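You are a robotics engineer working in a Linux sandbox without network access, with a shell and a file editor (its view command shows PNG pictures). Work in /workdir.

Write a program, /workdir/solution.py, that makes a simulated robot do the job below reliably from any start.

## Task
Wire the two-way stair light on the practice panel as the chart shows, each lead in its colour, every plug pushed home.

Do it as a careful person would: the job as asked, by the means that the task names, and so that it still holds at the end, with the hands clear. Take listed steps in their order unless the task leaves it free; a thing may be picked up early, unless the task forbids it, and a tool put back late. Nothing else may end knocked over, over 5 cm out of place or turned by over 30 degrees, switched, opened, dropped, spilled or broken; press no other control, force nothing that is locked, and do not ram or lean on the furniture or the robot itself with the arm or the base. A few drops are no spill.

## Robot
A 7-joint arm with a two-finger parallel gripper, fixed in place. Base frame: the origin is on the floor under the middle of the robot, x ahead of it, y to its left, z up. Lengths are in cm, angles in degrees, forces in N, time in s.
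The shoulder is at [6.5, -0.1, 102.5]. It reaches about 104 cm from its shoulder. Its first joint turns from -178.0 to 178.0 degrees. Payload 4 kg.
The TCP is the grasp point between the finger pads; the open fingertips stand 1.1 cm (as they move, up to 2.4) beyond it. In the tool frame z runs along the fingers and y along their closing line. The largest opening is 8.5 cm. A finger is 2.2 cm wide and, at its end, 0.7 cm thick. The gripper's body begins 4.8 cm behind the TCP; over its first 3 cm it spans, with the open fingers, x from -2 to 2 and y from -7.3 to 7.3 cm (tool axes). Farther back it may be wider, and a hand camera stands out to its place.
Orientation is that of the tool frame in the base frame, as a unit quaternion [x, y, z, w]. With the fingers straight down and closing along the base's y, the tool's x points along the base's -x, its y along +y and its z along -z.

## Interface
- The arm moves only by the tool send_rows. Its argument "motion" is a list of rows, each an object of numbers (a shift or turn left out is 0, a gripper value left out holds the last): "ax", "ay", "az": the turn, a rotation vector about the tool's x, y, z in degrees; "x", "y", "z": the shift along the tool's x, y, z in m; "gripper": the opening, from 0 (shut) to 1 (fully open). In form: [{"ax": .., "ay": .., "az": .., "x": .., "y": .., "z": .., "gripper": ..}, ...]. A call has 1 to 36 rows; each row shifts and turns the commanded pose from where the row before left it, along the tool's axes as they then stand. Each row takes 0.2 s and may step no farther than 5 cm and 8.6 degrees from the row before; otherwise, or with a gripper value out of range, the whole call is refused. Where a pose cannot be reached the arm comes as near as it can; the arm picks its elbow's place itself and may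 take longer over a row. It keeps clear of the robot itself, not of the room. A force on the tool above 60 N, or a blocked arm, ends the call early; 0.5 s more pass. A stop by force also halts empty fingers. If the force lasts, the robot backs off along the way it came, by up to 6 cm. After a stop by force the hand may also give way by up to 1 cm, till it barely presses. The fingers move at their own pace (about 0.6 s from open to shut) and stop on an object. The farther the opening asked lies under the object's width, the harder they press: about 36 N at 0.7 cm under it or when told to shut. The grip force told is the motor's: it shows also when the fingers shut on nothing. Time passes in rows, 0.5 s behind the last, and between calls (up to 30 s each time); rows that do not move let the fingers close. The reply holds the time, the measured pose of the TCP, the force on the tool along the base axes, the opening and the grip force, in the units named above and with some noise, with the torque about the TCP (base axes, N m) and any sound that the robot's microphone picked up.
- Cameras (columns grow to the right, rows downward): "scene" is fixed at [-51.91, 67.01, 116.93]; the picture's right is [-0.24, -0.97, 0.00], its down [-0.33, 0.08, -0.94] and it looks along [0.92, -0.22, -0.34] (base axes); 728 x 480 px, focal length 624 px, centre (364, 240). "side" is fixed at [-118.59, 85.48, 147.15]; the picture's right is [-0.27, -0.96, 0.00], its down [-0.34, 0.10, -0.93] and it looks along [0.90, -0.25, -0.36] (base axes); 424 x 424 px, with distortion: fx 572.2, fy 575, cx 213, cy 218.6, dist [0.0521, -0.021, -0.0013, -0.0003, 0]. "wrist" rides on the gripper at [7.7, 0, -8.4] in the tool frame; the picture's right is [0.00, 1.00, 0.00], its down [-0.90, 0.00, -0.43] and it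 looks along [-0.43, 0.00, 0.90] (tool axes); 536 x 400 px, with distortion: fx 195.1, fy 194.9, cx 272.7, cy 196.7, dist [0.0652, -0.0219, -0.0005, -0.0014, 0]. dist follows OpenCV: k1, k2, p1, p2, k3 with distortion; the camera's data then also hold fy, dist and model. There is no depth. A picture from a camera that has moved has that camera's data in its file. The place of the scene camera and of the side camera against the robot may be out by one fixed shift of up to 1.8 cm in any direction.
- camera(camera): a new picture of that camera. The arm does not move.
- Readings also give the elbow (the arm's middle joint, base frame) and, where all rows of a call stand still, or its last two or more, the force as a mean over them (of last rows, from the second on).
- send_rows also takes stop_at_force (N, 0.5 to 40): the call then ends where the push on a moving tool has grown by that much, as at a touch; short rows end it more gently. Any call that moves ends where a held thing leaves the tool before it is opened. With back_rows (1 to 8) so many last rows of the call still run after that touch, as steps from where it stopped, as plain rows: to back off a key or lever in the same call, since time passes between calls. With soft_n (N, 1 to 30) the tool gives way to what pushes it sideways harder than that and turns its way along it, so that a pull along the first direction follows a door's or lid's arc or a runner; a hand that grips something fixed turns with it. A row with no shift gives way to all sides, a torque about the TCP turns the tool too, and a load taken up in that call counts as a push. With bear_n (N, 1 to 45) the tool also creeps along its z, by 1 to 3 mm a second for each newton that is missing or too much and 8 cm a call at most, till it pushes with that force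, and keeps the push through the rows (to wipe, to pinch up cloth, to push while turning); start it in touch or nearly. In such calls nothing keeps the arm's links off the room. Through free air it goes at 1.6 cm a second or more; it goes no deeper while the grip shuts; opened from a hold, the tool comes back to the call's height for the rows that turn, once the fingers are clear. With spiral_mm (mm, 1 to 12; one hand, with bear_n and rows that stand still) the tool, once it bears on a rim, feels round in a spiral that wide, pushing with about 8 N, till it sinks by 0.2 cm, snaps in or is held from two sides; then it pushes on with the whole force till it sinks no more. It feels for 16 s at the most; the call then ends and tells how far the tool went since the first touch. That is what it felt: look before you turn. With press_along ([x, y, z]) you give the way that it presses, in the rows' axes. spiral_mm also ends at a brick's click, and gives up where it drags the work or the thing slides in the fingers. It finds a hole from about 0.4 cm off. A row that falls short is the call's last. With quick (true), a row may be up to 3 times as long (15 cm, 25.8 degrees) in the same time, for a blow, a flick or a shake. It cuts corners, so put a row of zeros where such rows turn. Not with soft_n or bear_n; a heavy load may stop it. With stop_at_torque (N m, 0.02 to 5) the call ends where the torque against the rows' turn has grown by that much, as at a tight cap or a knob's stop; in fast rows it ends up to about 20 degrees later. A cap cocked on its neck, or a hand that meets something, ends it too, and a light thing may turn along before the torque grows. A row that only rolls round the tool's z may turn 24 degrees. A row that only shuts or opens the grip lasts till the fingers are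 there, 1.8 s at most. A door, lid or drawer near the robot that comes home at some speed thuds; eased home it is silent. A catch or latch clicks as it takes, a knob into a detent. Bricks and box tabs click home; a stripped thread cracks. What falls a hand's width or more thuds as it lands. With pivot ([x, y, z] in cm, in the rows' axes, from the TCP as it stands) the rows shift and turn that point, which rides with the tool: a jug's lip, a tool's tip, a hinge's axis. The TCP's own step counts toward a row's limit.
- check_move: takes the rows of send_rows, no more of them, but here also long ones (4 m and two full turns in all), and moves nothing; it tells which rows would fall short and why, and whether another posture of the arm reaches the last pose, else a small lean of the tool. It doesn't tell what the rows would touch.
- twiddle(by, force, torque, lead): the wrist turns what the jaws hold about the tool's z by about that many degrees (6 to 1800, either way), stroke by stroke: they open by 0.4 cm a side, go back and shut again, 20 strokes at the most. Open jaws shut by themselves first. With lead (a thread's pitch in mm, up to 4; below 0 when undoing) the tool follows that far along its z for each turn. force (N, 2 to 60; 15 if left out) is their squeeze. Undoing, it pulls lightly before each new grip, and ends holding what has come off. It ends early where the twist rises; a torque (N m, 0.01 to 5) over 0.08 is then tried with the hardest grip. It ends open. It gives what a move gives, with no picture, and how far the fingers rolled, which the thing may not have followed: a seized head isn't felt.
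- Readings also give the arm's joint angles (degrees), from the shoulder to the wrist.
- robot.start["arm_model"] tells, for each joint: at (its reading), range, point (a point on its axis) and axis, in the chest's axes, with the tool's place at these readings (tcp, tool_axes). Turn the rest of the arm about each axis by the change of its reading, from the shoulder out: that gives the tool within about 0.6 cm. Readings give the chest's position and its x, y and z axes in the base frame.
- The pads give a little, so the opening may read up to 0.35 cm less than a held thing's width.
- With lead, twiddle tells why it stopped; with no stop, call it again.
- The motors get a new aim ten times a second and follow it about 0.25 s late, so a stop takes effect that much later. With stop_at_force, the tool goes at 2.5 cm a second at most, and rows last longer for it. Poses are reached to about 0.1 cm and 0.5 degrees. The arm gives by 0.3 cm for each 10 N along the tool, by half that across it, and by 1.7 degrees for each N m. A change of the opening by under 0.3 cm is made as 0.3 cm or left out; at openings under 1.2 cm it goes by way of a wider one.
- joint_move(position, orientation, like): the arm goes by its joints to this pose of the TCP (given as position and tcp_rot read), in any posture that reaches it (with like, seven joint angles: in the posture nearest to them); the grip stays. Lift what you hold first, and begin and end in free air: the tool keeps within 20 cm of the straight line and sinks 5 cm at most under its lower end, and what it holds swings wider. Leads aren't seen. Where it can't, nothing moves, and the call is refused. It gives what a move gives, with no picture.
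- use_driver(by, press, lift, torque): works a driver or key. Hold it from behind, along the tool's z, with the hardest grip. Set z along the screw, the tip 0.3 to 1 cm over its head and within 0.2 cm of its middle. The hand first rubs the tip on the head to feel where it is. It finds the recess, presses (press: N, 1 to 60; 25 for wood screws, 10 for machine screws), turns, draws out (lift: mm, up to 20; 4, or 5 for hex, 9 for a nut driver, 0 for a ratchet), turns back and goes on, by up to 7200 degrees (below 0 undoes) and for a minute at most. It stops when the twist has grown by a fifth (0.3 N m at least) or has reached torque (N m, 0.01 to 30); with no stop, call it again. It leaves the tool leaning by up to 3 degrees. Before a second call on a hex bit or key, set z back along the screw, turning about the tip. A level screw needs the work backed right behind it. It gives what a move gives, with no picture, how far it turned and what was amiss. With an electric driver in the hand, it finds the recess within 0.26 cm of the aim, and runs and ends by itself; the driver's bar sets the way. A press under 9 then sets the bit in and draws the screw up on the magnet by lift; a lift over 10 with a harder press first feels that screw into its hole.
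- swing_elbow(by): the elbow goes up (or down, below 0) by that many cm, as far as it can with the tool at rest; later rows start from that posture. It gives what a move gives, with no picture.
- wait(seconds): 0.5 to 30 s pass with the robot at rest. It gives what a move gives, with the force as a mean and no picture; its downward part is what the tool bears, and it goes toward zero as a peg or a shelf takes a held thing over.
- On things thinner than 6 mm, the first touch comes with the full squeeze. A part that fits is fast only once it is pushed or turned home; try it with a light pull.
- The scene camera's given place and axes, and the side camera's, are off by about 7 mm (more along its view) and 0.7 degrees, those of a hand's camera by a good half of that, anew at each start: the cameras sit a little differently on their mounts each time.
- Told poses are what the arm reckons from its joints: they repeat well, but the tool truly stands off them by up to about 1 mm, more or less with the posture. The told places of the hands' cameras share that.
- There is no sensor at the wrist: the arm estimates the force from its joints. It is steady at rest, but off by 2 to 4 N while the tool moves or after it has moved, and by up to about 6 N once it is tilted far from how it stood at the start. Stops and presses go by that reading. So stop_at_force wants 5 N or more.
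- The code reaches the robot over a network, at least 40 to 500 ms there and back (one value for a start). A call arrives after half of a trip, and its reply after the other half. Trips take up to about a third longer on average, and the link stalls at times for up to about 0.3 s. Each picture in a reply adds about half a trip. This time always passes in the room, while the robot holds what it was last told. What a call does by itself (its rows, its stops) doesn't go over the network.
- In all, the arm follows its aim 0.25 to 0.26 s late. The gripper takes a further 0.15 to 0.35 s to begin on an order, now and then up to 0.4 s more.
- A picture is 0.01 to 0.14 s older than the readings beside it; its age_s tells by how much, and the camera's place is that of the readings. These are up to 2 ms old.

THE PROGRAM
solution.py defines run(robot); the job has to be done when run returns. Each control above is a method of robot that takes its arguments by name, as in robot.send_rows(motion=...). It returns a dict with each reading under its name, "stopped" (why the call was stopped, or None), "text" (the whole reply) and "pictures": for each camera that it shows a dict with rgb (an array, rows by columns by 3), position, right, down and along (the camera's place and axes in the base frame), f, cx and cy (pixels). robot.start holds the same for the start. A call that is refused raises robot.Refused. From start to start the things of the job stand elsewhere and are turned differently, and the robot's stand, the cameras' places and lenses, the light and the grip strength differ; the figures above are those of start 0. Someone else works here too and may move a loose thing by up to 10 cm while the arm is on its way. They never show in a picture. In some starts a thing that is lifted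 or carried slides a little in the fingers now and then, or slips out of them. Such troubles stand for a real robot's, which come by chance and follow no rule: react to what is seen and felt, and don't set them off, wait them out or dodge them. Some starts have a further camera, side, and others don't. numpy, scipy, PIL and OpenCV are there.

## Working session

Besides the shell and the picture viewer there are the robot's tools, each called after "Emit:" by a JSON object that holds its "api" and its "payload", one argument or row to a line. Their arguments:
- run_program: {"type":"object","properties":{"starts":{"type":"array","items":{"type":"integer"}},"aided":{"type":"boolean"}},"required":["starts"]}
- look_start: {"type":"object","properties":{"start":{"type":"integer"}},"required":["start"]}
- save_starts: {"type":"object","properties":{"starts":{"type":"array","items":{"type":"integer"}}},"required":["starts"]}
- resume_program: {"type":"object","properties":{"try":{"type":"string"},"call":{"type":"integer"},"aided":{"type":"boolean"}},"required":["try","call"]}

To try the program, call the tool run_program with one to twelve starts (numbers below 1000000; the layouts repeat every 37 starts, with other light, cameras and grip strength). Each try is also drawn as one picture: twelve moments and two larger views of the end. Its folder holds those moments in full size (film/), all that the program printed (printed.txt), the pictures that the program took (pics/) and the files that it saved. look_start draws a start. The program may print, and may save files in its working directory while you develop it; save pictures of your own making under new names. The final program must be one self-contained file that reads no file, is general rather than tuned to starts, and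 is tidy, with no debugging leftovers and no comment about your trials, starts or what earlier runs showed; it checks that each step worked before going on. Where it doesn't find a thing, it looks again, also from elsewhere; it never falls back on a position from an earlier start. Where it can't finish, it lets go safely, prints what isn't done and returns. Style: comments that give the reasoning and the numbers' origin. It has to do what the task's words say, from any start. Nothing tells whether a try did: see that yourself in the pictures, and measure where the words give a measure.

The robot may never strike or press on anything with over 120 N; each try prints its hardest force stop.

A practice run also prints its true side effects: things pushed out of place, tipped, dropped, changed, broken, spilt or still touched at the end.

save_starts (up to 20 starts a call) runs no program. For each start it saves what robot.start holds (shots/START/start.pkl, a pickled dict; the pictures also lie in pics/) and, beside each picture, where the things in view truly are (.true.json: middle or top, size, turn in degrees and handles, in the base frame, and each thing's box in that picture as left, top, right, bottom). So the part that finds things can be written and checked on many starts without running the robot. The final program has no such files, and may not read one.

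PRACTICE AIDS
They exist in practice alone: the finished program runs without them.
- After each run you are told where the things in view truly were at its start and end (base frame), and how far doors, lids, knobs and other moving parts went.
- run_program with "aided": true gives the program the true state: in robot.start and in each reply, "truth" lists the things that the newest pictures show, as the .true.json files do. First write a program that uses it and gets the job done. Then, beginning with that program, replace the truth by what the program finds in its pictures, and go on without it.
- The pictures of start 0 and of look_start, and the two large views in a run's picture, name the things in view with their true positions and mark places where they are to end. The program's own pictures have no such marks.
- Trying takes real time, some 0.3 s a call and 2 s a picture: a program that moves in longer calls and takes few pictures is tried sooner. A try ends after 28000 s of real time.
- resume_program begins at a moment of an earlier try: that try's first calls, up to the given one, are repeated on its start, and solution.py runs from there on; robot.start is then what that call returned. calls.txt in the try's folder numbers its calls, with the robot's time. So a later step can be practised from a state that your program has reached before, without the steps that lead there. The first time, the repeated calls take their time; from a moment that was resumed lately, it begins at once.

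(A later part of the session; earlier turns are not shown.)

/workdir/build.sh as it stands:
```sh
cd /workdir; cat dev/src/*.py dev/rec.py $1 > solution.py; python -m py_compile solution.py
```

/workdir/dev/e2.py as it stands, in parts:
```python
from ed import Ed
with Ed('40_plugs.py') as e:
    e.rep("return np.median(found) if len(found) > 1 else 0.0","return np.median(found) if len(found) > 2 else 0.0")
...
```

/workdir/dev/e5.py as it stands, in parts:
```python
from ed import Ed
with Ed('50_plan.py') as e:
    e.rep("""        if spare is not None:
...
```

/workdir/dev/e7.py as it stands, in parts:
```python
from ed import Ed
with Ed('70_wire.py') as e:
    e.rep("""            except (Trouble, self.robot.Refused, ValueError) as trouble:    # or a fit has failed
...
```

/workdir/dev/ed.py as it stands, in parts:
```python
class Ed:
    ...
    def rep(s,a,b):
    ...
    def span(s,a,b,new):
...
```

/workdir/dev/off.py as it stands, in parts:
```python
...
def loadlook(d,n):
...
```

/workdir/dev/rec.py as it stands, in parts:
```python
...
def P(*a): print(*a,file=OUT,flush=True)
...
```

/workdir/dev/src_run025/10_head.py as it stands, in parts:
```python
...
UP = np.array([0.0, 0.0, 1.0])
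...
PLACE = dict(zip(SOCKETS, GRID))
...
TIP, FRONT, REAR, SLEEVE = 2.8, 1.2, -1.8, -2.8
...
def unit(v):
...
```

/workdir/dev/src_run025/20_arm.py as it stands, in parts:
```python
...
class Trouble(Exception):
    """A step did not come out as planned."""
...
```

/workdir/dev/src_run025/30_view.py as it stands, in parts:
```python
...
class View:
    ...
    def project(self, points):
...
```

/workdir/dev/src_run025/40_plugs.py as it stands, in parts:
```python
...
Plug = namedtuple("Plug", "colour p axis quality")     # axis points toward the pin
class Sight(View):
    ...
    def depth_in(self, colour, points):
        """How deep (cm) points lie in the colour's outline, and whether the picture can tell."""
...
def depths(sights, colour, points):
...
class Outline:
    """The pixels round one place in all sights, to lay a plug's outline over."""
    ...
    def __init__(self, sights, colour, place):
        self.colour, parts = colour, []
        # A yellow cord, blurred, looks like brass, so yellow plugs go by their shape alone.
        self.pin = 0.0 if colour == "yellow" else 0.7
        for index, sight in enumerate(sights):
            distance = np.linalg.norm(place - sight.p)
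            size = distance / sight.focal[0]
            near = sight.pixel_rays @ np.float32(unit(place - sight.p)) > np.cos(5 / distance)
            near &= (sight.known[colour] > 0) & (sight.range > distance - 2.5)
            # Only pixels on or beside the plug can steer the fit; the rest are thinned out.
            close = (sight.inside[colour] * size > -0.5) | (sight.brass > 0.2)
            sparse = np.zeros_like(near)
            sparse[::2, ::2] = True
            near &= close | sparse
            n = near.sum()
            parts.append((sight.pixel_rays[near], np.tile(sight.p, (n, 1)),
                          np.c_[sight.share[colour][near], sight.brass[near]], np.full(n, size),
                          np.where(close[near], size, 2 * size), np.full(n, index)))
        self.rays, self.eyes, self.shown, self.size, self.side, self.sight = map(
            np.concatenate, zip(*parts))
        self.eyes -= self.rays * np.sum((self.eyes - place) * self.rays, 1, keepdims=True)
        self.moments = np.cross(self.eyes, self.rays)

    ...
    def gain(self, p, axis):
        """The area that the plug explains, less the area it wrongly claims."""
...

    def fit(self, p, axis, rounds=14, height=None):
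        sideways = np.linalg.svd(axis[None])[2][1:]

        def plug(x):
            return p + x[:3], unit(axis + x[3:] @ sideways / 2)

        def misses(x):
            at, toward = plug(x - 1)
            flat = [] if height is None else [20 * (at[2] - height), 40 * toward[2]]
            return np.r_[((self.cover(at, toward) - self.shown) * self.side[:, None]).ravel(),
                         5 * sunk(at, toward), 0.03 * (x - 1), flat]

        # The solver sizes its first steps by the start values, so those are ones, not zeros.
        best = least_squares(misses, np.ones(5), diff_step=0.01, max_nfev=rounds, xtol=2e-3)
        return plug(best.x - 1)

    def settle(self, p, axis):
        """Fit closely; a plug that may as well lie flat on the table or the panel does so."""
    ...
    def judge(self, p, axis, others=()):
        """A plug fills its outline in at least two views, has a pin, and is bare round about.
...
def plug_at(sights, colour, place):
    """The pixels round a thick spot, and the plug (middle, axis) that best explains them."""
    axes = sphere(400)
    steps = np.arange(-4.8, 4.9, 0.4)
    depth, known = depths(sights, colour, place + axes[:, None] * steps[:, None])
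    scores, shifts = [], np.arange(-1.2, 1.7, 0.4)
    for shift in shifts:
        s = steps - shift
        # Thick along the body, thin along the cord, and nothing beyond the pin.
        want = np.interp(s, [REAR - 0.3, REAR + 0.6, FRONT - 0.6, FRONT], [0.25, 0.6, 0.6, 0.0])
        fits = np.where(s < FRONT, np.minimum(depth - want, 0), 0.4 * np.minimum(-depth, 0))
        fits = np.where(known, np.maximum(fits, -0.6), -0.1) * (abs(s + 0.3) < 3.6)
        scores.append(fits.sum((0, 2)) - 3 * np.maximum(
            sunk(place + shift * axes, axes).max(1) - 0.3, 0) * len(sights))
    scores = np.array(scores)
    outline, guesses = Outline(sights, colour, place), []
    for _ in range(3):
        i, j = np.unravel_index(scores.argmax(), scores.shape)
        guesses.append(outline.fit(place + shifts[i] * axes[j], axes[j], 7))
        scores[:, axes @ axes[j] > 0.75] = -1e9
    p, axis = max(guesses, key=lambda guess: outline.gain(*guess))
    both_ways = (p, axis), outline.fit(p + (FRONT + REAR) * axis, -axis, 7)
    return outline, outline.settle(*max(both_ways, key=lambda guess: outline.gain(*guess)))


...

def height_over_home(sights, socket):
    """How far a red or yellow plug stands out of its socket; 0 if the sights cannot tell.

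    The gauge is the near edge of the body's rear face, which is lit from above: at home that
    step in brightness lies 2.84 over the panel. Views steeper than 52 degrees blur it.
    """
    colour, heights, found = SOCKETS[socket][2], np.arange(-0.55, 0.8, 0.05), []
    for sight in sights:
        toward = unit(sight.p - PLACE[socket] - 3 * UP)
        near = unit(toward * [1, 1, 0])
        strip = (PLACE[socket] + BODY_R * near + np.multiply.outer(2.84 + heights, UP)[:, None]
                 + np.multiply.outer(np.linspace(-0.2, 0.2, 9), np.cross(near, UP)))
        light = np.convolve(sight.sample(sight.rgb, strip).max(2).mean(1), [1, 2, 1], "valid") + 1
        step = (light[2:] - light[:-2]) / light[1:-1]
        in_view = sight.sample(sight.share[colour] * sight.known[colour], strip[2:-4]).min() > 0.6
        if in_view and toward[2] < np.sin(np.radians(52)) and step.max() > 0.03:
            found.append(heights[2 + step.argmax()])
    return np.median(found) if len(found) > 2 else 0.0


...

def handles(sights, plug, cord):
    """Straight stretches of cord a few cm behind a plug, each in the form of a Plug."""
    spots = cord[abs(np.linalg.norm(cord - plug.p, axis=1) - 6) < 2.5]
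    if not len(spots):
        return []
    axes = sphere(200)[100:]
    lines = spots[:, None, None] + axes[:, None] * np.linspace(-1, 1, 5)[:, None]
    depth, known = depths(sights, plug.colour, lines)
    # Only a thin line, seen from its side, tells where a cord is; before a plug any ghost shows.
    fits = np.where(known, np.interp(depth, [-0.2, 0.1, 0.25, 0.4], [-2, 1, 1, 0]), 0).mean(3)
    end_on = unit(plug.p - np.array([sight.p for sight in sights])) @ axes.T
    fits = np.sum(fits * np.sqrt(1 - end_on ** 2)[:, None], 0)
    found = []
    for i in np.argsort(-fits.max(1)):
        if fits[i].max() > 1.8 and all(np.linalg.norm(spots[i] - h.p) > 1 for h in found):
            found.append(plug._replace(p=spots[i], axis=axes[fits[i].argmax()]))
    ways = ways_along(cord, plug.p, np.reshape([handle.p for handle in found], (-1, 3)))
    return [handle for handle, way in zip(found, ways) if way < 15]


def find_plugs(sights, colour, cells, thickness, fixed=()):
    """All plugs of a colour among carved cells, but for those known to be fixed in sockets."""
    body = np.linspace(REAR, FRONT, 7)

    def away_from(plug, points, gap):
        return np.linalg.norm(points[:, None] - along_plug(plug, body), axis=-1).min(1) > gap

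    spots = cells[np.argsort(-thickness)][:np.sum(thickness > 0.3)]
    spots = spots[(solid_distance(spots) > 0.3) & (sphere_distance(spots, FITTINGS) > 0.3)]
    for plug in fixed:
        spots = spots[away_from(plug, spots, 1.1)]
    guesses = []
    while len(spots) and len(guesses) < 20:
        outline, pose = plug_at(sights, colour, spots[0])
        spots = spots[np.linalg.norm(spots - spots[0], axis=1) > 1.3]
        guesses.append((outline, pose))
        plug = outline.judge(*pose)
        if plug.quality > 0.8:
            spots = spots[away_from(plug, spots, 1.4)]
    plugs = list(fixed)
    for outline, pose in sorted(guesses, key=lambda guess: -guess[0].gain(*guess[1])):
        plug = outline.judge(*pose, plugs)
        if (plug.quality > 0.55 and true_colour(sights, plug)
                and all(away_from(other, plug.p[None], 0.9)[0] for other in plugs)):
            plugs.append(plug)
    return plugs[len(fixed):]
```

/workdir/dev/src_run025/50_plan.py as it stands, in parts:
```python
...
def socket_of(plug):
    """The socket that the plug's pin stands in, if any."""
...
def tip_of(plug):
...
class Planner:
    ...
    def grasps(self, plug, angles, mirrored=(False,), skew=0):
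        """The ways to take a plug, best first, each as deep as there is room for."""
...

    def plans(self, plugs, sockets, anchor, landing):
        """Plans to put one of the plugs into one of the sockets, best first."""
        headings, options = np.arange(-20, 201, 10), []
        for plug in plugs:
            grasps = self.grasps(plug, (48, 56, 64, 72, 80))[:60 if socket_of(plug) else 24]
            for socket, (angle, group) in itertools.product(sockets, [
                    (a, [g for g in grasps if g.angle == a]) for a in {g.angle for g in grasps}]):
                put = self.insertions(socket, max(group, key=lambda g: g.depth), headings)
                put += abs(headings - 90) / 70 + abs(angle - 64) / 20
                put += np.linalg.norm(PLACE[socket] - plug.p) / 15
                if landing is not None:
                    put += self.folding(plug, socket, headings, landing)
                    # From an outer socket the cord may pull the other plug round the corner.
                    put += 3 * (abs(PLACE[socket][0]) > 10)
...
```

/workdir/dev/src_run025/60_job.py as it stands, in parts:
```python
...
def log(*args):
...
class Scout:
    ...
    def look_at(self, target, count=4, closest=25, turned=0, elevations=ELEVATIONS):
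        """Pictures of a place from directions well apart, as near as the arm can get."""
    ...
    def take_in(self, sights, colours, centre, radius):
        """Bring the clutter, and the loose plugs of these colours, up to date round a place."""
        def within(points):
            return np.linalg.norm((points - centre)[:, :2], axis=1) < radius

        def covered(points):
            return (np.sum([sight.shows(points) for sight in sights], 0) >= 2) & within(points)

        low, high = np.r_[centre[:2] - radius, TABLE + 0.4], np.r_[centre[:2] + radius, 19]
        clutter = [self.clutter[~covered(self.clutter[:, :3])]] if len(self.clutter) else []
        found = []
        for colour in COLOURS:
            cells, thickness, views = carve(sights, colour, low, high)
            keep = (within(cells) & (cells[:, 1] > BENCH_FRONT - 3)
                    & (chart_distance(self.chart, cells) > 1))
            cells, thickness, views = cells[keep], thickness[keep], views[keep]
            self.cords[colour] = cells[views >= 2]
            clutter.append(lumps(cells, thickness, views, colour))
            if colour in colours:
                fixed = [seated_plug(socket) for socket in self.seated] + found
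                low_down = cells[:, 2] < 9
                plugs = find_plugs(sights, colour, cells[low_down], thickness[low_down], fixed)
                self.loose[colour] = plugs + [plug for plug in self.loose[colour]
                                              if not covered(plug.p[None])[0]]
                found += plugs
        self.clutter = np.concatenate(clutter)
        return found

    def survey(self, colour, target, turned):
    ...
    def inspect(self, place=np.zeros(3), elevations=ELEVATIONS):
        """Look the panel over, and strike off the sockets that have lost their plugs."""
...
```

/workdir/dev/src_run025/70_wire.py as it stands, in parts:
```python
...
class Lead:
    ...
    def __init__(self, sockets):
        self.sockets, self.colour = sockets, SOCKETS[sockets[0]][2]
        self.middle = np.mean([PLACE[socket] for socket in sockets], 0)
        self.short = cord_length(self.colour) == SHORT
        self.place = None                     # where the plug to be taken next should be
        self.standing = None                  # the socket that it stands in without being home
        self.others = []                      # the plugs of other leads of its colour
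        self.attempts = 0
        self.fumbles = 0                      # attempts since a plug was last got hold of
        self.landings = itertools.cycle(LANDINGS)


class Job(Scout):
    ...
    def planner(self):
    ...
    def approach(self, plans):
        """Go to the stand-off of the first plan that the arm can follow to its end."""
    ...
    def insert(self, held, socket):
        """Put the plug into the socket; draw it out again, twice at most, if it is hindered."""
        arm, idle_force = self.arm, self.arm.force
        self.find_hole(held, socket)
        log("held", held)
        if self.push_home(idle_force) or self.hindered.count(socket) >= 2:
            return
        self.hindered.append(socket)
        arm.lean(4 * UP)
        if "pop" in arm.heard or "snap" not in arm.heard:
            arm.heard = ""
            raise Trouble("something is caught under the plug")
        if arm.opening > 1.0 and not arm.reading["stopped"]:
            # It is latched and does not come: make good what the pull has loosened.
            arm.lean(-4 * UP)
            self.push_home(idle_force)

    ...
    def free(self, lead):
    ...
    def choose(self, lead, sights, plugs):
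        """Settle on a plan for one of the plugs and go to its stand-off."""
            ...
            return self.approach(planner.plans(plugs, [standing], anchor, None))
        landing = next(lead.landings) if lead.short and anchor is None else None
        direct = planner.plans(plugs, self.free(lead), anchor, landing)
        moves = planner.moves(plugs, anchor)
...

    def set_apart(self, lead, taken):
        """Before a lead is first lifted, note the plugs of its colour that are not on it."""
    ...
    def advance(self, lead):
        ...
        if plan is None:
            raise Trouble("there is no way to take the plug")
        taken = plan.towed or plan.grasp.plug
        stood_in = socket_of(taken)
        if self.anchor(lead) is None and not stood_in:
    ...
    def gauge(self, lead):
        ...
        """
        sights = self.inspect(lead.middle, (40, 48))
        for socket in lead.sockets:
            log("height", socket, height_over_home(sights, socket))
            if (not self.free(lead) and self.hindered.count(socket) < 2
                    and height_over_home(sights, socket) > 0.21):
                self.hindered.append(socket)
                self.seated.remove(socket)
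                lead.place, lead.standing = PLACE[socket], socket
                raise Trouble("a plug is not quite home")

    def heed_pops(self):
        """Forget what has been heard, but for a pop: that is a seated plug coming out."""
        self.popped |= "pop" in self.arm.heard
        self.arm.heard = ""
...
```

View /workdir/v/c.png

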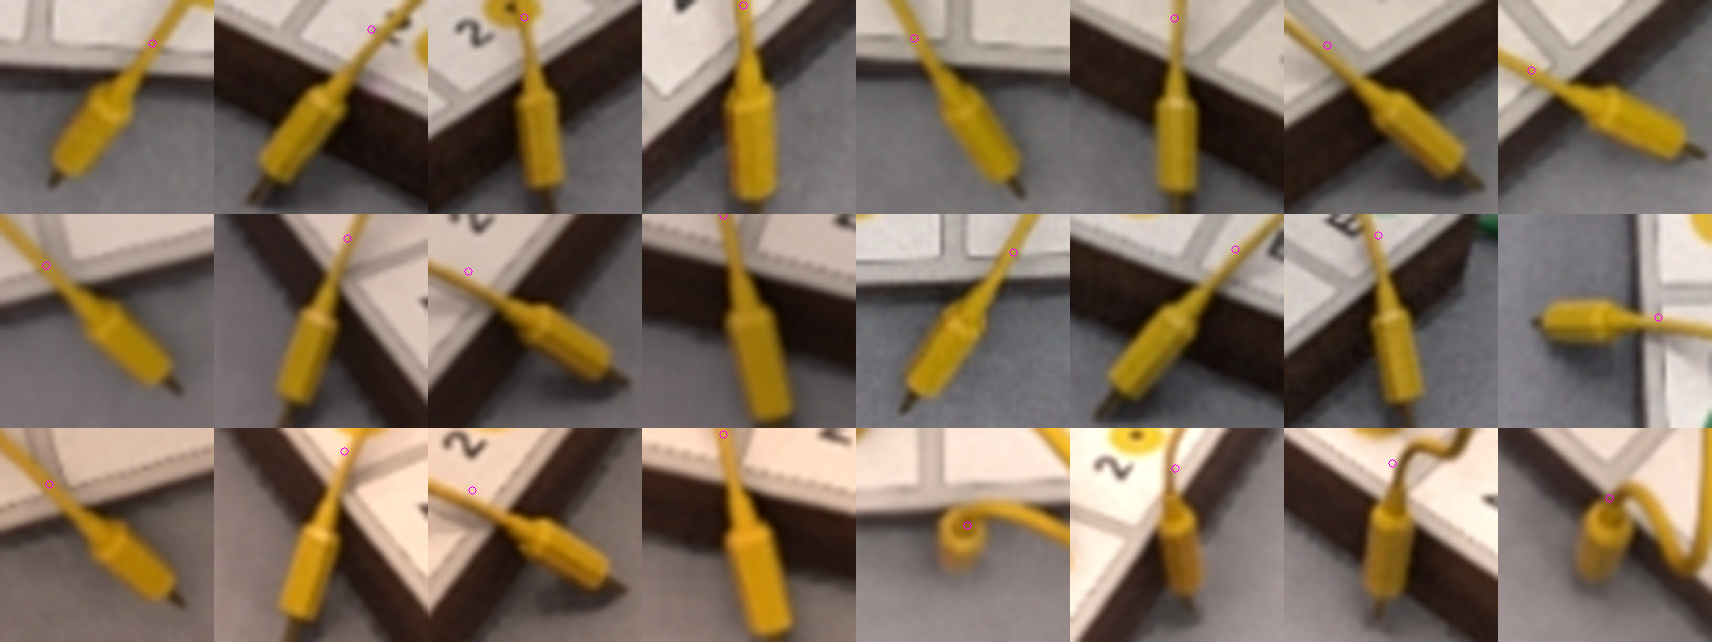

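```bash
cd /workdir/dev; cat > ed1.py <<'E'
from ed import Ed
with Ed('40_plugs.py') as e:
    e.rep('''    both_ways = (p, axis), outline.fit(p + (FRONT + REAR) * axis, -axis, 7)
    return outline, outline.settle(*max(both_ways, key=lambda guess: outline.gain(*guess)))
''','''    # End for end, the outline fits nearly as well 1.3 further along. But a plug rests on its pin
    # sooner than on its cord.
    both_ways = outline.settle(p, axis), outline.settle(p - 1.3 * axis, -axis)
    return outline, max(both_ways,
                        key=lambda guess: outline.gain(*guess) * (1 - 0.2 * max(guess[1][2], 0)))
''')
    e.rep('''def handles(sights, plug, cord):''','''def pinned(sights, plug):
    """Whether another lead lies across the plug's own half of its cord.

    In a picture the upper cord cuts the lower in two; then the plug has the lesser part.
    """
    parts = []
    for sight in sights:
        if sight.depth_in(plug.colour, plug.p[None])[0][0] > 0.1:
            own = sight.share[plug.colour] > 0.4
            other = ~own & np.any([share > 0.4 for share in sight.share.values()], 0)
            bridged = cv2.dilate(np.uint8(own), np.ones((7, 7)))
            column, row = sight.project(plug.p).astype(int)
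            pieces = [cv2.connectedComponents(mask, connectivity=4)[1]
                      for mask in (bridged * ~other, bridged)]
            cut, whole = (np.sum(own & (piece == piece[row, column])) for piece in pieces)
            parts.append(cut / (whole + 1))
    return len(parts) > 1 and np.median(parts) < 0.45


def handles(sights, plug, cord):''')
    e.rep('''def height_over_home(sights, socket):
    """How far a red or yellow plug stands out of its socket; 0 if the sights cannot tell.
''','''def heights_over_home(sights, socket):
    """How far a red or yellow plug stands out of its socket, by each sight that can tell.
''')
    e.rep('''    return np.median(found) if len(found) > 2 else 0.0
''','''    return found
''')
with Ed('50_plan.py') as e:
    e.rep('''    def plans(self, plugs, sockets, anchor, landing):''','''    def plans(self, plugs, sockets, anchor, landing, skew=0):''')
    e.rep('''            grasps = self.grasps(plug, (48, 56, 64, 72, 80))[:60 if socket_of(plug) else 24]
''','''            grasps = self.grasps(plug, range(48, 81, 8), skew=skew)[:60 if socket_of(plug) else 24]
''')
with Ed('70_wire.py') as e:
    e.rep('''        self.fumbles = 0                      # attempts since a plug was last got hold of
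''','''        self.fumbles = 0                      # attempts since a plug was last got hold of
        self.detours = 0                      # times in a row that a plug was only laid elsewhere
''')
    e.span('''        landing = next(lead.landings) if lead.short and anchor is None else None
''','''    def set_apart(''','''        if anchor is None and lead.fumbles < 2:
            # A plug that is drawn from under another lead takes that lead with it.
            plugs = [plug for plug in plugs if not pinned(sights, plug)] or plugs
        landing = next(lead.landings) if lead.short and anchor is None else None
        # A cord can spring back each time its plug is laid elsewhere; then it is taken askew.
        direct = itertools.chain(*(planner.plans(plugs, self.free(lead), anchor, landing, skew)
                                   for skew in ((0, -20, 20) if lead.detours >= 2 else (0,))))
        moves = planner.moves(plugs, anchor)
        tows = planner.tows(plugs, anchor, sights, self.cords[lead.colour])
        if lead.short and lead.detours >= 4:
            plan = self.approach(direct) or self.begin_anew(lead)
            if plan is not None:
                return plan
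        # What has failed twice is put last; every fourth time the cord is left alone, too.
        for plans in [[direct, moves, tows], [direct, moves, tows], [tows, direct, moves],
                      [direct, moves]][lead.fumbles % 4]:
            plan = self.approach(plans)
            if plan is not None:
                return plan
        return self.begin_anew(lead)

    def begin_anew(self, lead):
        """The loose end lies where the fingers cannot get at it: go for the seated one."""
        anchor = self.anchor(lead)
        if anchor is None:
            return None
        self.seated.remove(socket_of(anchor))
        plan = self.approach(self.planner.plans([anchor], lead.sockets, None, next(lead.landings)))
        if plan is None:
            self.seated.append(socket_of(anchor))
        return plan

''')
    e.rep('''            raise Trouble("there is no way to take the plug")
''','''            raise Trouble("there is no way to take the plug")
        lead.detours = lead.detours + 1 if plan.socket is None else 0
''')
    e.span('''        sights = self.inspect(lead.middle, (40, 48))
''','''                self.hindered.append(socket)
                self.seated.remove''','''        sights = self.inspect(lead.middle, (40, 48))
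        for socket in lead.sockets:
            if self.free(lead) or self.hindered.count(socket) >= 2:
                continue
            for turned in (7, -7):
                # Other leads hide the plug from some sides; it takes three readings to be sure.
                if len(heights_over_home(sights, socket)) < 3:
                    more = self.look_at(PLACE[socket] + 3 * UP, 5, 25, turned, (36, 43, 50))
                    sights += map(self.placed, more)
            heights = heights_over_home(sights, socket)
            log("height", socket, np.array(heights))
            if len(heights) >= 3 and np.median(heights) > 0.21:
''')
E
python ed1.py; sed -n '/def gauge/,/def heed_pops/p' src/70_wire.py; python h3.py | cut -c1-90
```

```text
    def gauge(self, lead):
        """Have a plug of a short lead put in anew, twice at most, if it does not stay quite home.

        It can snap in over its own folded cord, which then lifts it by the catch's play of 0.3.
        """
        sights = self.inspect(lead.middle, (40, 48))
        for socket in lead.sockets:
            if self.free(lead) or self.hindered.count(socket) >= 2:
                continue
            for turned in (7, -7):
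                # Other leads hide the plug from some sides; it takes three readings to be sure.
                if len(heights_over_home(sights, socket)) < 3:
                    more = self.look_at(PLACE[socket] + 3 * UP, 5, 25, turned, (36, 43, 50))
                    sights += map(self.placed, more)
            heights = heights_over_home(sights, socket)
            log("height", socket, np.array(heights))
            if len(heights) >= 3 and np.median(heights) > 0.21:
                self.hindered.append(socket)
                self.seated.remove(socket)
                lead.place, lead.standing = PLACE[socket], socket
                raise Trouble("a plug is not quite home")

    def heed_pops(self):
026_start34 415 [-11.62 -10.08  -3.33] [ 0.99 -0.13  0.  ] gain 18.89 | alt [([-12.8, -9.9
026_start27 471 [ -0.87 -13.96  -3.33] [-0.99  0.16  0.  ] gain 17.06 | alt [([0.5, -14.2,
024_start135 382 [-13.51 -15.07  -3.33] [0.96 0.27 0.  ] gain 21.04 | alt [([-14.6, -15.4,
024_start116 546 [-4.11 -9.06 -1.98] [ 0.37 -0.62 -0.69] gain 23.12 | alt [([-4.7, -8.1, -
023_start92 477 [ -3.82 -14.94  -3.33] [1.   0.07 0.  ] gain 15.00 | alt [([-5.2, -15.0, -
023_start78 542 [-3.28  8.58  3.04] [ 0.67 -0.49 -0.56] gain 5.36 | alt [([-3.7, 7.6, 4.3]
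```

```bash
cd /workdir/dev; cat > h4.py <<'E'
import os; os.environ['OMP_NUM_THREADS']='1'; os.environ['OPENBLAS_NUM_THREADS']='1'
exec(open('off.py').read())
import re
cv2.setNumThreads(1)
from multiprocessing import Pool
def parse(l): return [Plug({'r':'red','y':'yellow','g':'green','b':'black'}[m[1]],np.array(m[2].split(),float),unit(np.array(m[3].split(),float)),float(m[4])) for m in re.finditer(r'([rygb])\[([^\]]*)\]\[([^\]]*)\] q([\d.]+)',l)]
def f(p): return '%s(%.0f,%.0f,%.1f)[%.1f %.1f %.1f]q%.2f'%(p.colour[0],*p.p,*p.axis,p.quality)
def one(a):
    run,l=a; n=int(l.split()[0][1:])
    if not os.path.exists(f'/workdir/runs/{run}/look{n:03d}.pkl'): return 0,None
    job,vs,L=loadlook(run,n)
    new=job.take_in(vs,L['colours'],L['centre'],L['radius']); old=parse(l)
    def lone(A,B): return [a for a in A if a.quality>0.72 and not any(np.linalg.norm(a.p-b.p)<0.5 and a.axis@b.axis>0.95 for b in B)]
    o,w=lone(old,new),lone(new,old)
    return len(old),(f'{run} {n} OLD '+' '.join(map(f,o))+' NEW '+' '.join(map(f,w))) if o or w else None
jobs=[(os.path.basename(d),l) for d in sorted(glob.glob('/workdir/runs/02[46]_*')) for l in open(d+'/out.txt') if l.startswith('@') and l.split()[2] in('found','all')]
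jobs=jobs[int(sys.argv[1])::int(sys.argv[2])]; print(len(jobs)); tot=0
with Pool(2) as P:
    for k,r in P.imap(one,jobs):
        tot+=k
        if r: print(r,flush=True)
print('plugs',tot)
E
time timeout 570 python h4.py 0 2
```

```text
174
024_start111 392 OLD y(-5,-11,-3.3)[-1.0 0.1 0.0]q0.90 NEW y(-2,-11,-3.3)[1.0 0.1 -0.0]q0.92
024_start135 382 OLD y(4,-8,-0.7)[-0.3 0.6 0.7]q0.94 NEW y(4,-9,-1.9)[0.4 -0.6 -0.7]q0.95
026_start31 417 OLD y(12,-9,-1.5)[-0.0 -0.5 -0.9]q0.89 NEW y(12,-8,-0.5)[-0.0 0.4 0.9]q0.94
plugs 468
real	3m6.066s
user	6m7.695s
sys	0m0.736s
```

```bash
cd /workdir/dev; cat > h5.py <<'E'
exec(open('off.py').read())
cases=[('024_start111',392,[-3.5,-11,-3.3]),('026_start31',417,[12,-8.5,-1])]
rows=[]
_pa=plug_at
for run,n,at in cases:
    job,vs,L=loadlook(run,n)
    _s=Outline.settle
    def settle(self,p,axis):
        r=_s(self,p,axis)
        if np.linalg.norm(r[0]-at)<3.5: print('   ',p,axis,'->',r[0],r[1],'gain %.2f q%.2f'%(self.gain(*r),self.judge(*r).quality))
        return r
    Outline.settle=settle
    plugs=job.take_in(vs,['yellow'],L['centre'],26); Outline.settle=_s
    print(run,[(p.p,p.axis,round(p.quality,2)) for p in plugs])
    row=[]
    for v in vs[:4]:
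        c=v.project(np.array(at,float)); h=45
        im=cv2.getRectSubPix(v.rgb,(2*h+1,2*h+1),tuple(map(float,c))); im=cv2.resize(im,None,fx=4,fy=4,interpolation=cv2.INTER_CUBIC)
        for p in plugs:
            t=(v.project(tip_of(p))-c+h+0.5)*4; cv2.circle(im,tuple(t.astype(int).tolist()),4,(255,0,255),1)
        row.append(im[...,::-1])
    rows.append(np.hstack(row))
cv2.imwrite('/workdir/v/c.png',np.vstack(rows))
E
python h5.py
```

```text
    [ -2.29 -11.14  -2.86] [0.98 0.1  0.16] -> [ -2.26 -11.11  -3.33] [ 1.   0.1 -0. ] gain 20.94 q0.85
    [ -3.57 -11.27  -3.07] [-0.98 -0.1  -0.16] -> [ -4.43 -11.25  -3.33] [-1.    0.06 -0.  ] gain 20.12 q0.78
    [ -2.16 -10.53  -1.95] [ 0.43 -0.77 -0.48] -> [ -2.16 -10.53  -1.95] [ 0.43 -0.77 -0.48] gain 24.41 q0.83
    [-2.71 -9.53 -1.32] [-0.43  0.77  0.48] -> [-2.74 -9.41 -1.2 ] [-0.4   0.68  0.62] gain 20.79 q0.77
    [ -2.52 -10.94  -1.64] [0.8  0.2  0.56] -> [ -2.39 -11.08  -2.31] [0.92 0.13 0.36] gain 17.49 q0.79
    [ -3.56 -11.2   -2.37] [-0.8  -0.2  -0.56] -> [ -3.85 -11.32  -2.67] [-0.88 -0.18 -0.45] gain 14.01 q0.58
    [ -1.87 -11.06  -2.66] [ 0.45 -0.79 -0.41] -> [ -2.1  -10.67  -2.2 ] [ 0.4  -0.74 -0.54] gain 27.45 q0.83
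    [ -2.45 -10.03  -2.13] [-0.45  0.79  0.41] -> [-2.61 -9.62 -1.36] [-0.36  0.67  0.65] gain 23.24 q0.77
    [ -2.84 -11.24  -2.8 ] [0.96 0.   0.29] -> [ -2.32 -11.12  -3.33] [ 1.    0.09 -0.  ] gain 19.27 q0.85
    [ -4.08 -11.24  -3.17] [-0.96 -0.   -0.29] -> [ -4.49 -11.24  -3.33] [-1.    0.08  0.  ] gain 18.59 q0.78
    [ -4.57 -11.25  -3.27] [-1.    0.06  0.07] -> [ -4.56 -11.24  -3.33] [-1.    0.08  0.  ] gain 20.05 q0.78
    [ -3.27 -11.33  -3.37] [ 1.   -0.06 -0.07] -> [ -2.36 -11.13  -3.33] [ 1.    0.08 -0.  ] gain 20.72 q0.85
024_start111 [(array([ -2.1 , -10.67,  -2.2 ]), array([ 0.4 , -0.74, -0.54]), np.float64(0.83)), (array([ -2.36, -11.13,  -3.33]), array([ 1.  ,  0.08, -0.  ]), np.float64(0.92)), (array([ -5.11, -16.34,  -3.33]), array([-1.  ,  0.09,  0.  ]), np.float64(0.87))]
    [11.51 -8.58 -1.53] [-0.03 -0.49 -0.87] -> [11.5  -8.58 -1.53] [-0.03 -0.49 -0.87] gain 19.96 q0.89
    [11.55 -7.94 -0.4 ] [0.03 0.49 0.87] -> [11.53 -7.99 -0.45] [0.   0.42 0.91] gain 19.15 q0.93
    [11.34 -8.33 -1.45] [-0.49 -0.31  0.81] -> [11.52 -7.98 -0.45] [-0.01  0.42  0.91] gain 22.58 q0.94
    [11.98 -7.93 -2.51] [ 0.49  0.31 -0.81] -> [11.8  -7.88 -1.58] [ 0.35  0.36 -0.87] gain 10.77 q0.57
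026_start31 [(array([11.52, -7.98, -0.45]), array([-0.01,  0.42,  0.91]), np.float64(0.94)), (array([-11.86, -12.33,  -3.33]), array([0.95, 0.32, 0.  ]), np.float64(0.86)), (array([-10.57, -16.12,  -3.33]), array([0.95, 0.32, 0.  ]), np.float64(0.87))]
```

View /workdir/v/c.png

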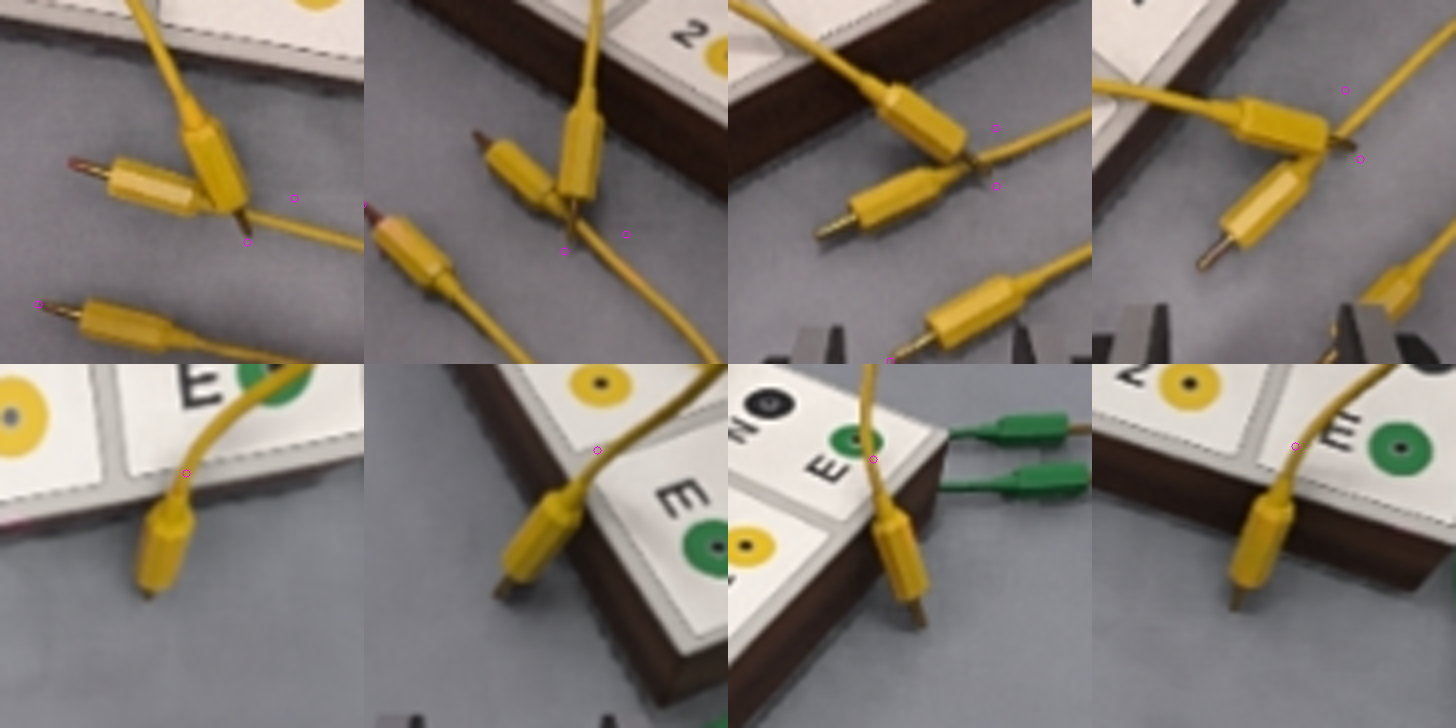

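```bash
cd /workdir/dev; cat > ed2.py <<'E'
from ed import Ed
with Ed('40_plugs.py') as e:
    e.rep('''    # End for end, the outline fits nearly as well 1.3 further along. But a plug rests on its pin
    # sooner than on its cord.
    both_ways = outline.settle(p, axis), outline.settle(p - 1.3 * axis, -axis)
    return outline, max(both_ways,
                        key=lambda guess: outline.gain(*guess) * (1 - 0.2 * max(guess[1][2], 0)))
''','''    # End for end, the outline fits nearly as well 1.3 further along.
    both_ways = outline.settle(p, axis), outline.settle(p - 1.3 * axis, -axis)
    return outline, max(both_ways, key=lambda guess: outline.merit(*guess))
''')
    e.rep("key=lambda guess: -guess[0].gain(*guess[1]))","key=lambda guess: -guess[0].merit(*guess[1]))")
    e.rep("        self.colour, parts = colour, []\n","        self.sights, self.colour, parts = sights, colour, []\n")
    e.rep('''    def fit(self, p, axis, rounds=14''','''    def merit(self, p, axis):
        """The gain, weighted by signs of which end is which.

        The cord goes on behind a plug but not beyond its pin, and the pin seldom points up.
        """
        stations = p + np.multiply.outer([[-6.0, -5.2], [3.4, 4.2]], axis)
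        depth, known = depths(self.sights, self.colour, stations)
        behind, beyond = np.mean(known * np.clip(1 + depth / 0.6, 0, 1), (0, 2))
        return self.gain(p, axis) * (1 + 0.2 * (behind - beyond - max(axis[2], 0)))

    def fit(self, p, axis, rounds=14''')
E
python ed2.py; python h5.py | grep start; time timeout 560 python h4.py 0 1
```

```text
024_start111 [(array([ -2.09, -10.68,  -2.22]), array([ 0.4 , -0.74, -0.54]), np.float64(0.83)), (array([ -4.56, -11.24,  -3.33]), array([-1.  ,  0.07,  0.  ]), np.float64(0.89)), (array([ -5.11, -16.34,  -3.33]), array([-1.  ,  0.09,  0.  ]), np.float64(0.87))]
026_start31 [(array([-11.86, -12.33,  -3.33]), array([0.95, 0.32, 0.  ]), np.float64(0.86)), (array([-10.57, -16.12,  -3.33]), array([0.95, 0.32, 0.  ]), np.float64(0.87)), (array([11.5 , -8.58, -1.53]), array([-0.03, -0.49, -0.87]), np.float64(0.89))]
347
024_start112 471 OLD y(2,-8,-0.9)[0.3 0.6 0.7]q0.94 NEW y(2,-9,-2.0)[-0.4 -0.6 -0.7]q0.94
024_start116 546 OLD y(-5,-8,-0.8)[-0.3 0.6 0.8]q0.95 NEW y(-4,-9,-2.0)[0.4 -0.6 -0.7]q0.95
024_start131 363 OLD  NEW y(12,-12,-3.3)[-0.9 0.5 0.0]q0.87
024_start135 382 OLD y(4,-8,-0.7)[-0.3 0.6 0.7]q0.94 NEW y(4,-9,-1.9)[0.4 -0.6 -0.7]q0.95
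024_start136 586 OLD  NEW b(-22,-10,-3.3)[0.2 -1.0 0.0]q0.83
026_start27 471 OLD y(-4,-8,-0.7)[-0.3 0.6 0.7]q0.94 NEW y(-3,-9,-1.8)[0.4 -0.6 -0.7]q0.95
026_start27 500 OLD y(-1,-14,-3.3)[-1.0 0.2 0.0]q0.85 NEW y(-0,-14,-3.3)[1.0 -0.1 0.0]q0.83
026_start31 632 OLD  NEW b(-24,-10,-3.3)[-0.2 -1.0 0.0]q0.81
026_start33 609 OLD y(3,-8,-2.0)[0.9 -0.0 -0.4]q0.77 NEW y(2,-8,-1.6)[-0.9 0.1 0.3]q0.76
026_start34 415 OLD y(5,-8,-0.6)[0.2 0.5 0.8]q0.94 NEW y(5,-9,-1.8)[-0.3 -0.6 -0.8]q0.94
026_start34 454 OLD y(5,-8,-0.6)[0.2 0.5 0.8]q0.94 NEW y(5,-9,-1.8)[-0.3 -0.6 -0.8]q0.94
026_start34 466 OLD y(5,-8,-1.0)[0.2 0.5 0.8]q0.93 NEW y(5,-9,-1.8)[-0.3 -0.6 -0.8]q0.85
plugs 913
real	6m17.299s
user	12m26.623s
sys	0m0.613s
```

```bash
cd /workdir/dev; sed -i "s/^cases=.*/cases=[('026_start27',500,[-0.5,-14,-3.3]),('026_start33',609,[2.5,-8,-2])]/; s/'gain %.2f q%.2f'%(self.gain(\*r),/'gain %.2f merit %.2f q%.2f'%(self.gain(*r),self.merit(*r),/" h5.py; python h5.py | cut -c1-200; grep -h "^@363\|^@586" ../runs/024_start131/out.txt ../runs/024_start136/out.txt | grep found | cut -c1-330
```

```text
    [ -1.11 -13.86  -3.38] [-0.98  0.2   0.03] -> [ -1.18 -13.86  -3.33] [-0.98  0.2   0.  ] gain 18.35 merit 18.35 q0.82
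    [  0.17 -14.11  -3.42] [ 0.98 -0.2  -0.03] -> [ -0.13 -14.03  -3.33] [ 1.  -0.1  0. ] gain 18.25 merit 18.40 q0.72
    [ -1.11 -13.86  -3.4 ] [-0.98  0.2   0.02] -> [ -1.19 -13.86  -3.33] [-0.98  0.2   0.  ] gain 17.90 merit 17.89 q0.82
    [  0.16 -14.11  -3.42] [ 0.98 -0.2  -0.02] -> [ -0.06 -14.04  -3.33] [ 1.  -0.1 -0. ] gain 17.63 merit 17.85 q0.76
026_start27 [(array([ -1.64, -17.88,  -3.33]), array([-0.98,  0.2 ,  0.  ]), np.float64(0.86)), (array([ -4.31, -13.66,  -3.33]), array([ 0.68, -0.73,  0.  ]), np.float64(0.84)), (array([ -0.13, -14.0
    [ 3.59 -7.77 -2.28] [ 0.93 -0.05 -0.37] -> [ 3.47 -7.79 -2.14] [ 0.92 -0.05 -0.38] gain 24.51 merit 22.44 q0.80
    [ 2.38 -7.7  -1.8 ] [-0.93  0.05  0.37] -> [ 1.87 -7.64 -1.57] [-0.94  0.09  0.33] gain 23.00 merit 23.07 q0.78
    [ 3.64 -7.75 -2.35] [ 0.94 -0.04 -0.34] -> [ 3.49 -7.78 -2.19] [ 0.93 -0.05 -0.37] gain 26.00 merit 23.86 q0.80
    [ 2.42 -7.69 -1.91] [-0.94  0.04  0.34] -> [ 1.88 -7.62 -1.64] [-0.95  0.09  0.32] gain 24.45 merit 24.49 q0.76
    [ 3.67 -7.74 -2.39] [ 0.94 -0.04 -0.34] -> [ 3.49 -7.78 -2.16] [ 0.93 -0.05 -0.37] gain 26.68 merit 24.49 q0.77
    [ 2.44 -7.69 -1.95] [-0.94  0.04  0.34] -> [ 1.91 -7.62 -1.63] [-0.94  0.09  0.32] gain 25.00 merit 24.97 q0.76
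    [ 3.26 -7.82 -1.93] [ 0.9  -0.06 -0.44] -> [ 3.36 -7.81 -1.96] [ 0.91 -0.06 -0.42] gain 23.94 merit 21.79 q0.80
    [ 2.09 -7.74 -1.36] [-0.9   0.06  0.44] -> [ 1.76 -7.64 -1.43] [-0.94  0.09  0.34] gain 22.62 merit 22.86 q0.77
    [ 1.18 -7.76 -0.39] [-0.77  0.03  0.63] -> [ 1.27 -7.65 -0.95] [-0.92  0.12  0.36] gain 20.22 merit 20.09 q0.76
    [ 2.18 -7.8  -1.22] [ 0.77 -0.03 -0.63] -> [ 3.2  -7.84 -1.66] [ 0.89 -0.06 -0.45] gain 20.95 merit 19.29 q0.79
    [ 3.4  -7.83 -1.15] [ 0.96 -0.04 -0.27] -> [ 3.32 -7.82 -1.87] [ 0.91 -0.05 -0.42] gain 21.84 merit 19.92 q0.80
    [ 2.15 -7.77 -0.79] [-0.96  0.04  0.27] -> [ 1.65 -7.66 -1.21] [-0.93  0.08  0.37] gain 20.81 merit 20.95 q0.77
    [ 3.41 -7.8  -1.71] [ 0.93 -0.04 -0.36] -> [ 3.39 -7.8  -2.05] [ 0.92 -0.06 -0.4 ] gain 23.46 merit 21.33 q0.80
    [ 2.2  -7.74 -1.25] [-0.93  0.04  0.36] -> [ 1.75 -7.64 -1.45] [-0.94  0.09  0.34] gain 22.18 merit 22.44 q0.78
    [ 3.84 -7.72 -2.55] [ 0.95 -0.02 -0.32] -> [ 3.74 -7.73 -2.49] [ 0.95 -0.02 -0.32] gain 25.61 merit 24.16 q0.83
    [ 2.61 -7.7  -2.13] [-0.95  0.02  0.32] -> [ 2.09 -7.71 -1.8 ] [-0.94  0.04  0.33] gain 24.77 merit 24.37 q0.79
    [ 1.08 -7.94  0.37] [-0.42  0.24 -0.88] -> [ 1.11 -7.8  -0.23] [-0.37  0.23 -0.9 ] gain 11.02 merit 12.07 q0.59
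    [ 1.63 -8.25  1.51] [ 0.42 -0.24  0.88] -> [ 1.87 -8.13  0.87] [ 0.46 -0.23  0.86] gain 10.67 merit 7.81 q0.60
026_start33 [(array([ 1.91, -7.62, -1.63]), array([-0.94,  0.09,  0.32]), np.float64(0.76)), (array([-0.65, -5.5 ,  0.67]), array([-0.81, -0.58, -0.  ]), np.float64(0.76))]
@363 613s found [switch A 1 | switch B 1] [ 12.79 -11.73  -0.  ] [y[ 12.1 -10.7  -3.3][-0.61  0.79  0.  ] q0.70 | y[ -9.2 -15.3  -3.3][ 0.99 -0.16  0.  ] q0.85 | y[ -8.6 -11.5  -3.3][ 0.98 -0.18  0.  ] q0.85]
@586 1134s found [supply N | lamp N] [-24.93 -10.75  -3.36] [b[-22.5 -10.1  -3.3][-0.06 -1.    0.  ] q0.72 | b[-23.4 -10.2  -3.3][ 0.42 -0.91  0.  ] q0.81]
```

View /workdir/v/c.png

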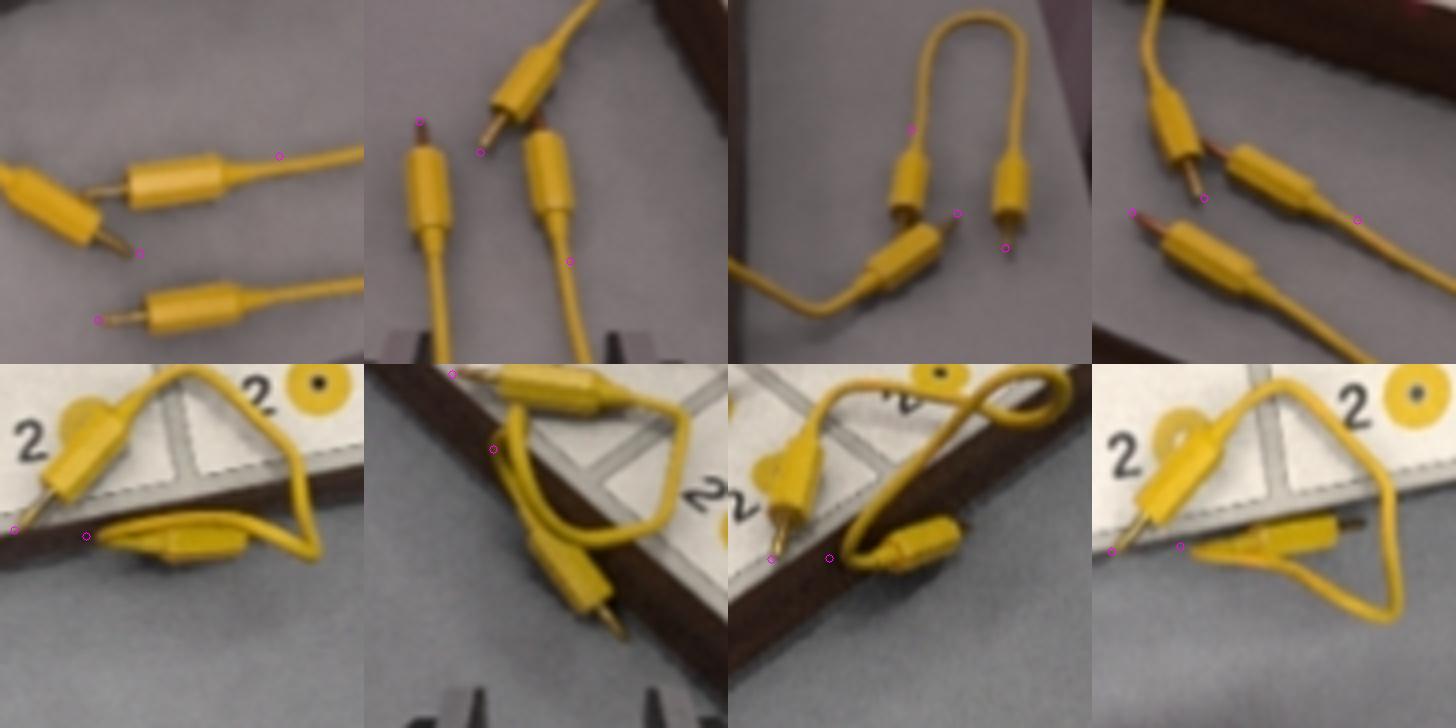

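```bash
cd /workdir/dev; python - <<'E'
from ed import Ed
with Ed('40_plugs.py') as e:
    e.rep("(1 + 0.2 * (behind - beyond - max(axis[2], 0)))","(1 + 0.1 * (behind - beyond) - 0.2 * max(axis[2], 0))")
E
time timeout 560 python h4.py 0 1; cd ..; sh build.sh
```

```text
347
024_start112 471 OLD y(2,-8,-0.9)[0.3 0.6 0.7]q0.94 NEW y(2,-9,-2.0)[-0.4 -0.6 -0.7]q0.94
024_start116 546 OLD y(-5,-8,-0.8)[-0.3 0.6 0.8]q0.95 NEW y(-4,-9,-2.0)[0.4 -0.6 -0.7]q0.95
024_start135 382 OLD y(4,-8,-0.7)[-0.3 0.6 0.7]q0.94 NEW y(4,-9,-1.9)[0.4 -0.6 -0.7]q0.95
024_start136 586 OLD  NEW b(-22,-10,-3.3)[0.2 -1.0 0.0]q0.83
026_start27 471 OLD y(-4,-8,-0.7)[-0.3 0.6 0.7]q0.94 NEW y(-3,-9,-1.8)[0.4 -0.6 -0.7]q0.95
026_start31 632 OLD  NEW b(-24,-10,-3.3)[-0.2 -1.0 0.0]q0.81
026_start34 415 OLD y(5,-8,-0.6)[0.2 0.5 0.8]q0.94 NEW y(5,-9,-1.8)[-0.3 -0.6 -0.8]q0.94
026_start34 454 OLD y(5,-8,-0.6)[0.2 0.5 0.8]q0.94 NEW y(5,-9,-1.8)[-0.3 -0.6 -0.8]q0.94
026_start34 466 OLD y(5,-8,-1.0)[0.2 0.5 0.8]q0.93 NEW y(5,-9,-1.8)[-0.3 -0.6 -0.8]q0.85
plugs 913
real	6m1.694s
user	11m56.632s
sys	0m0.878s
```

```bash
cd /workdir; sh build.sh; grep -c "def pinned\|def begin_anew\|def merit" solution.py
```

```text
3
```

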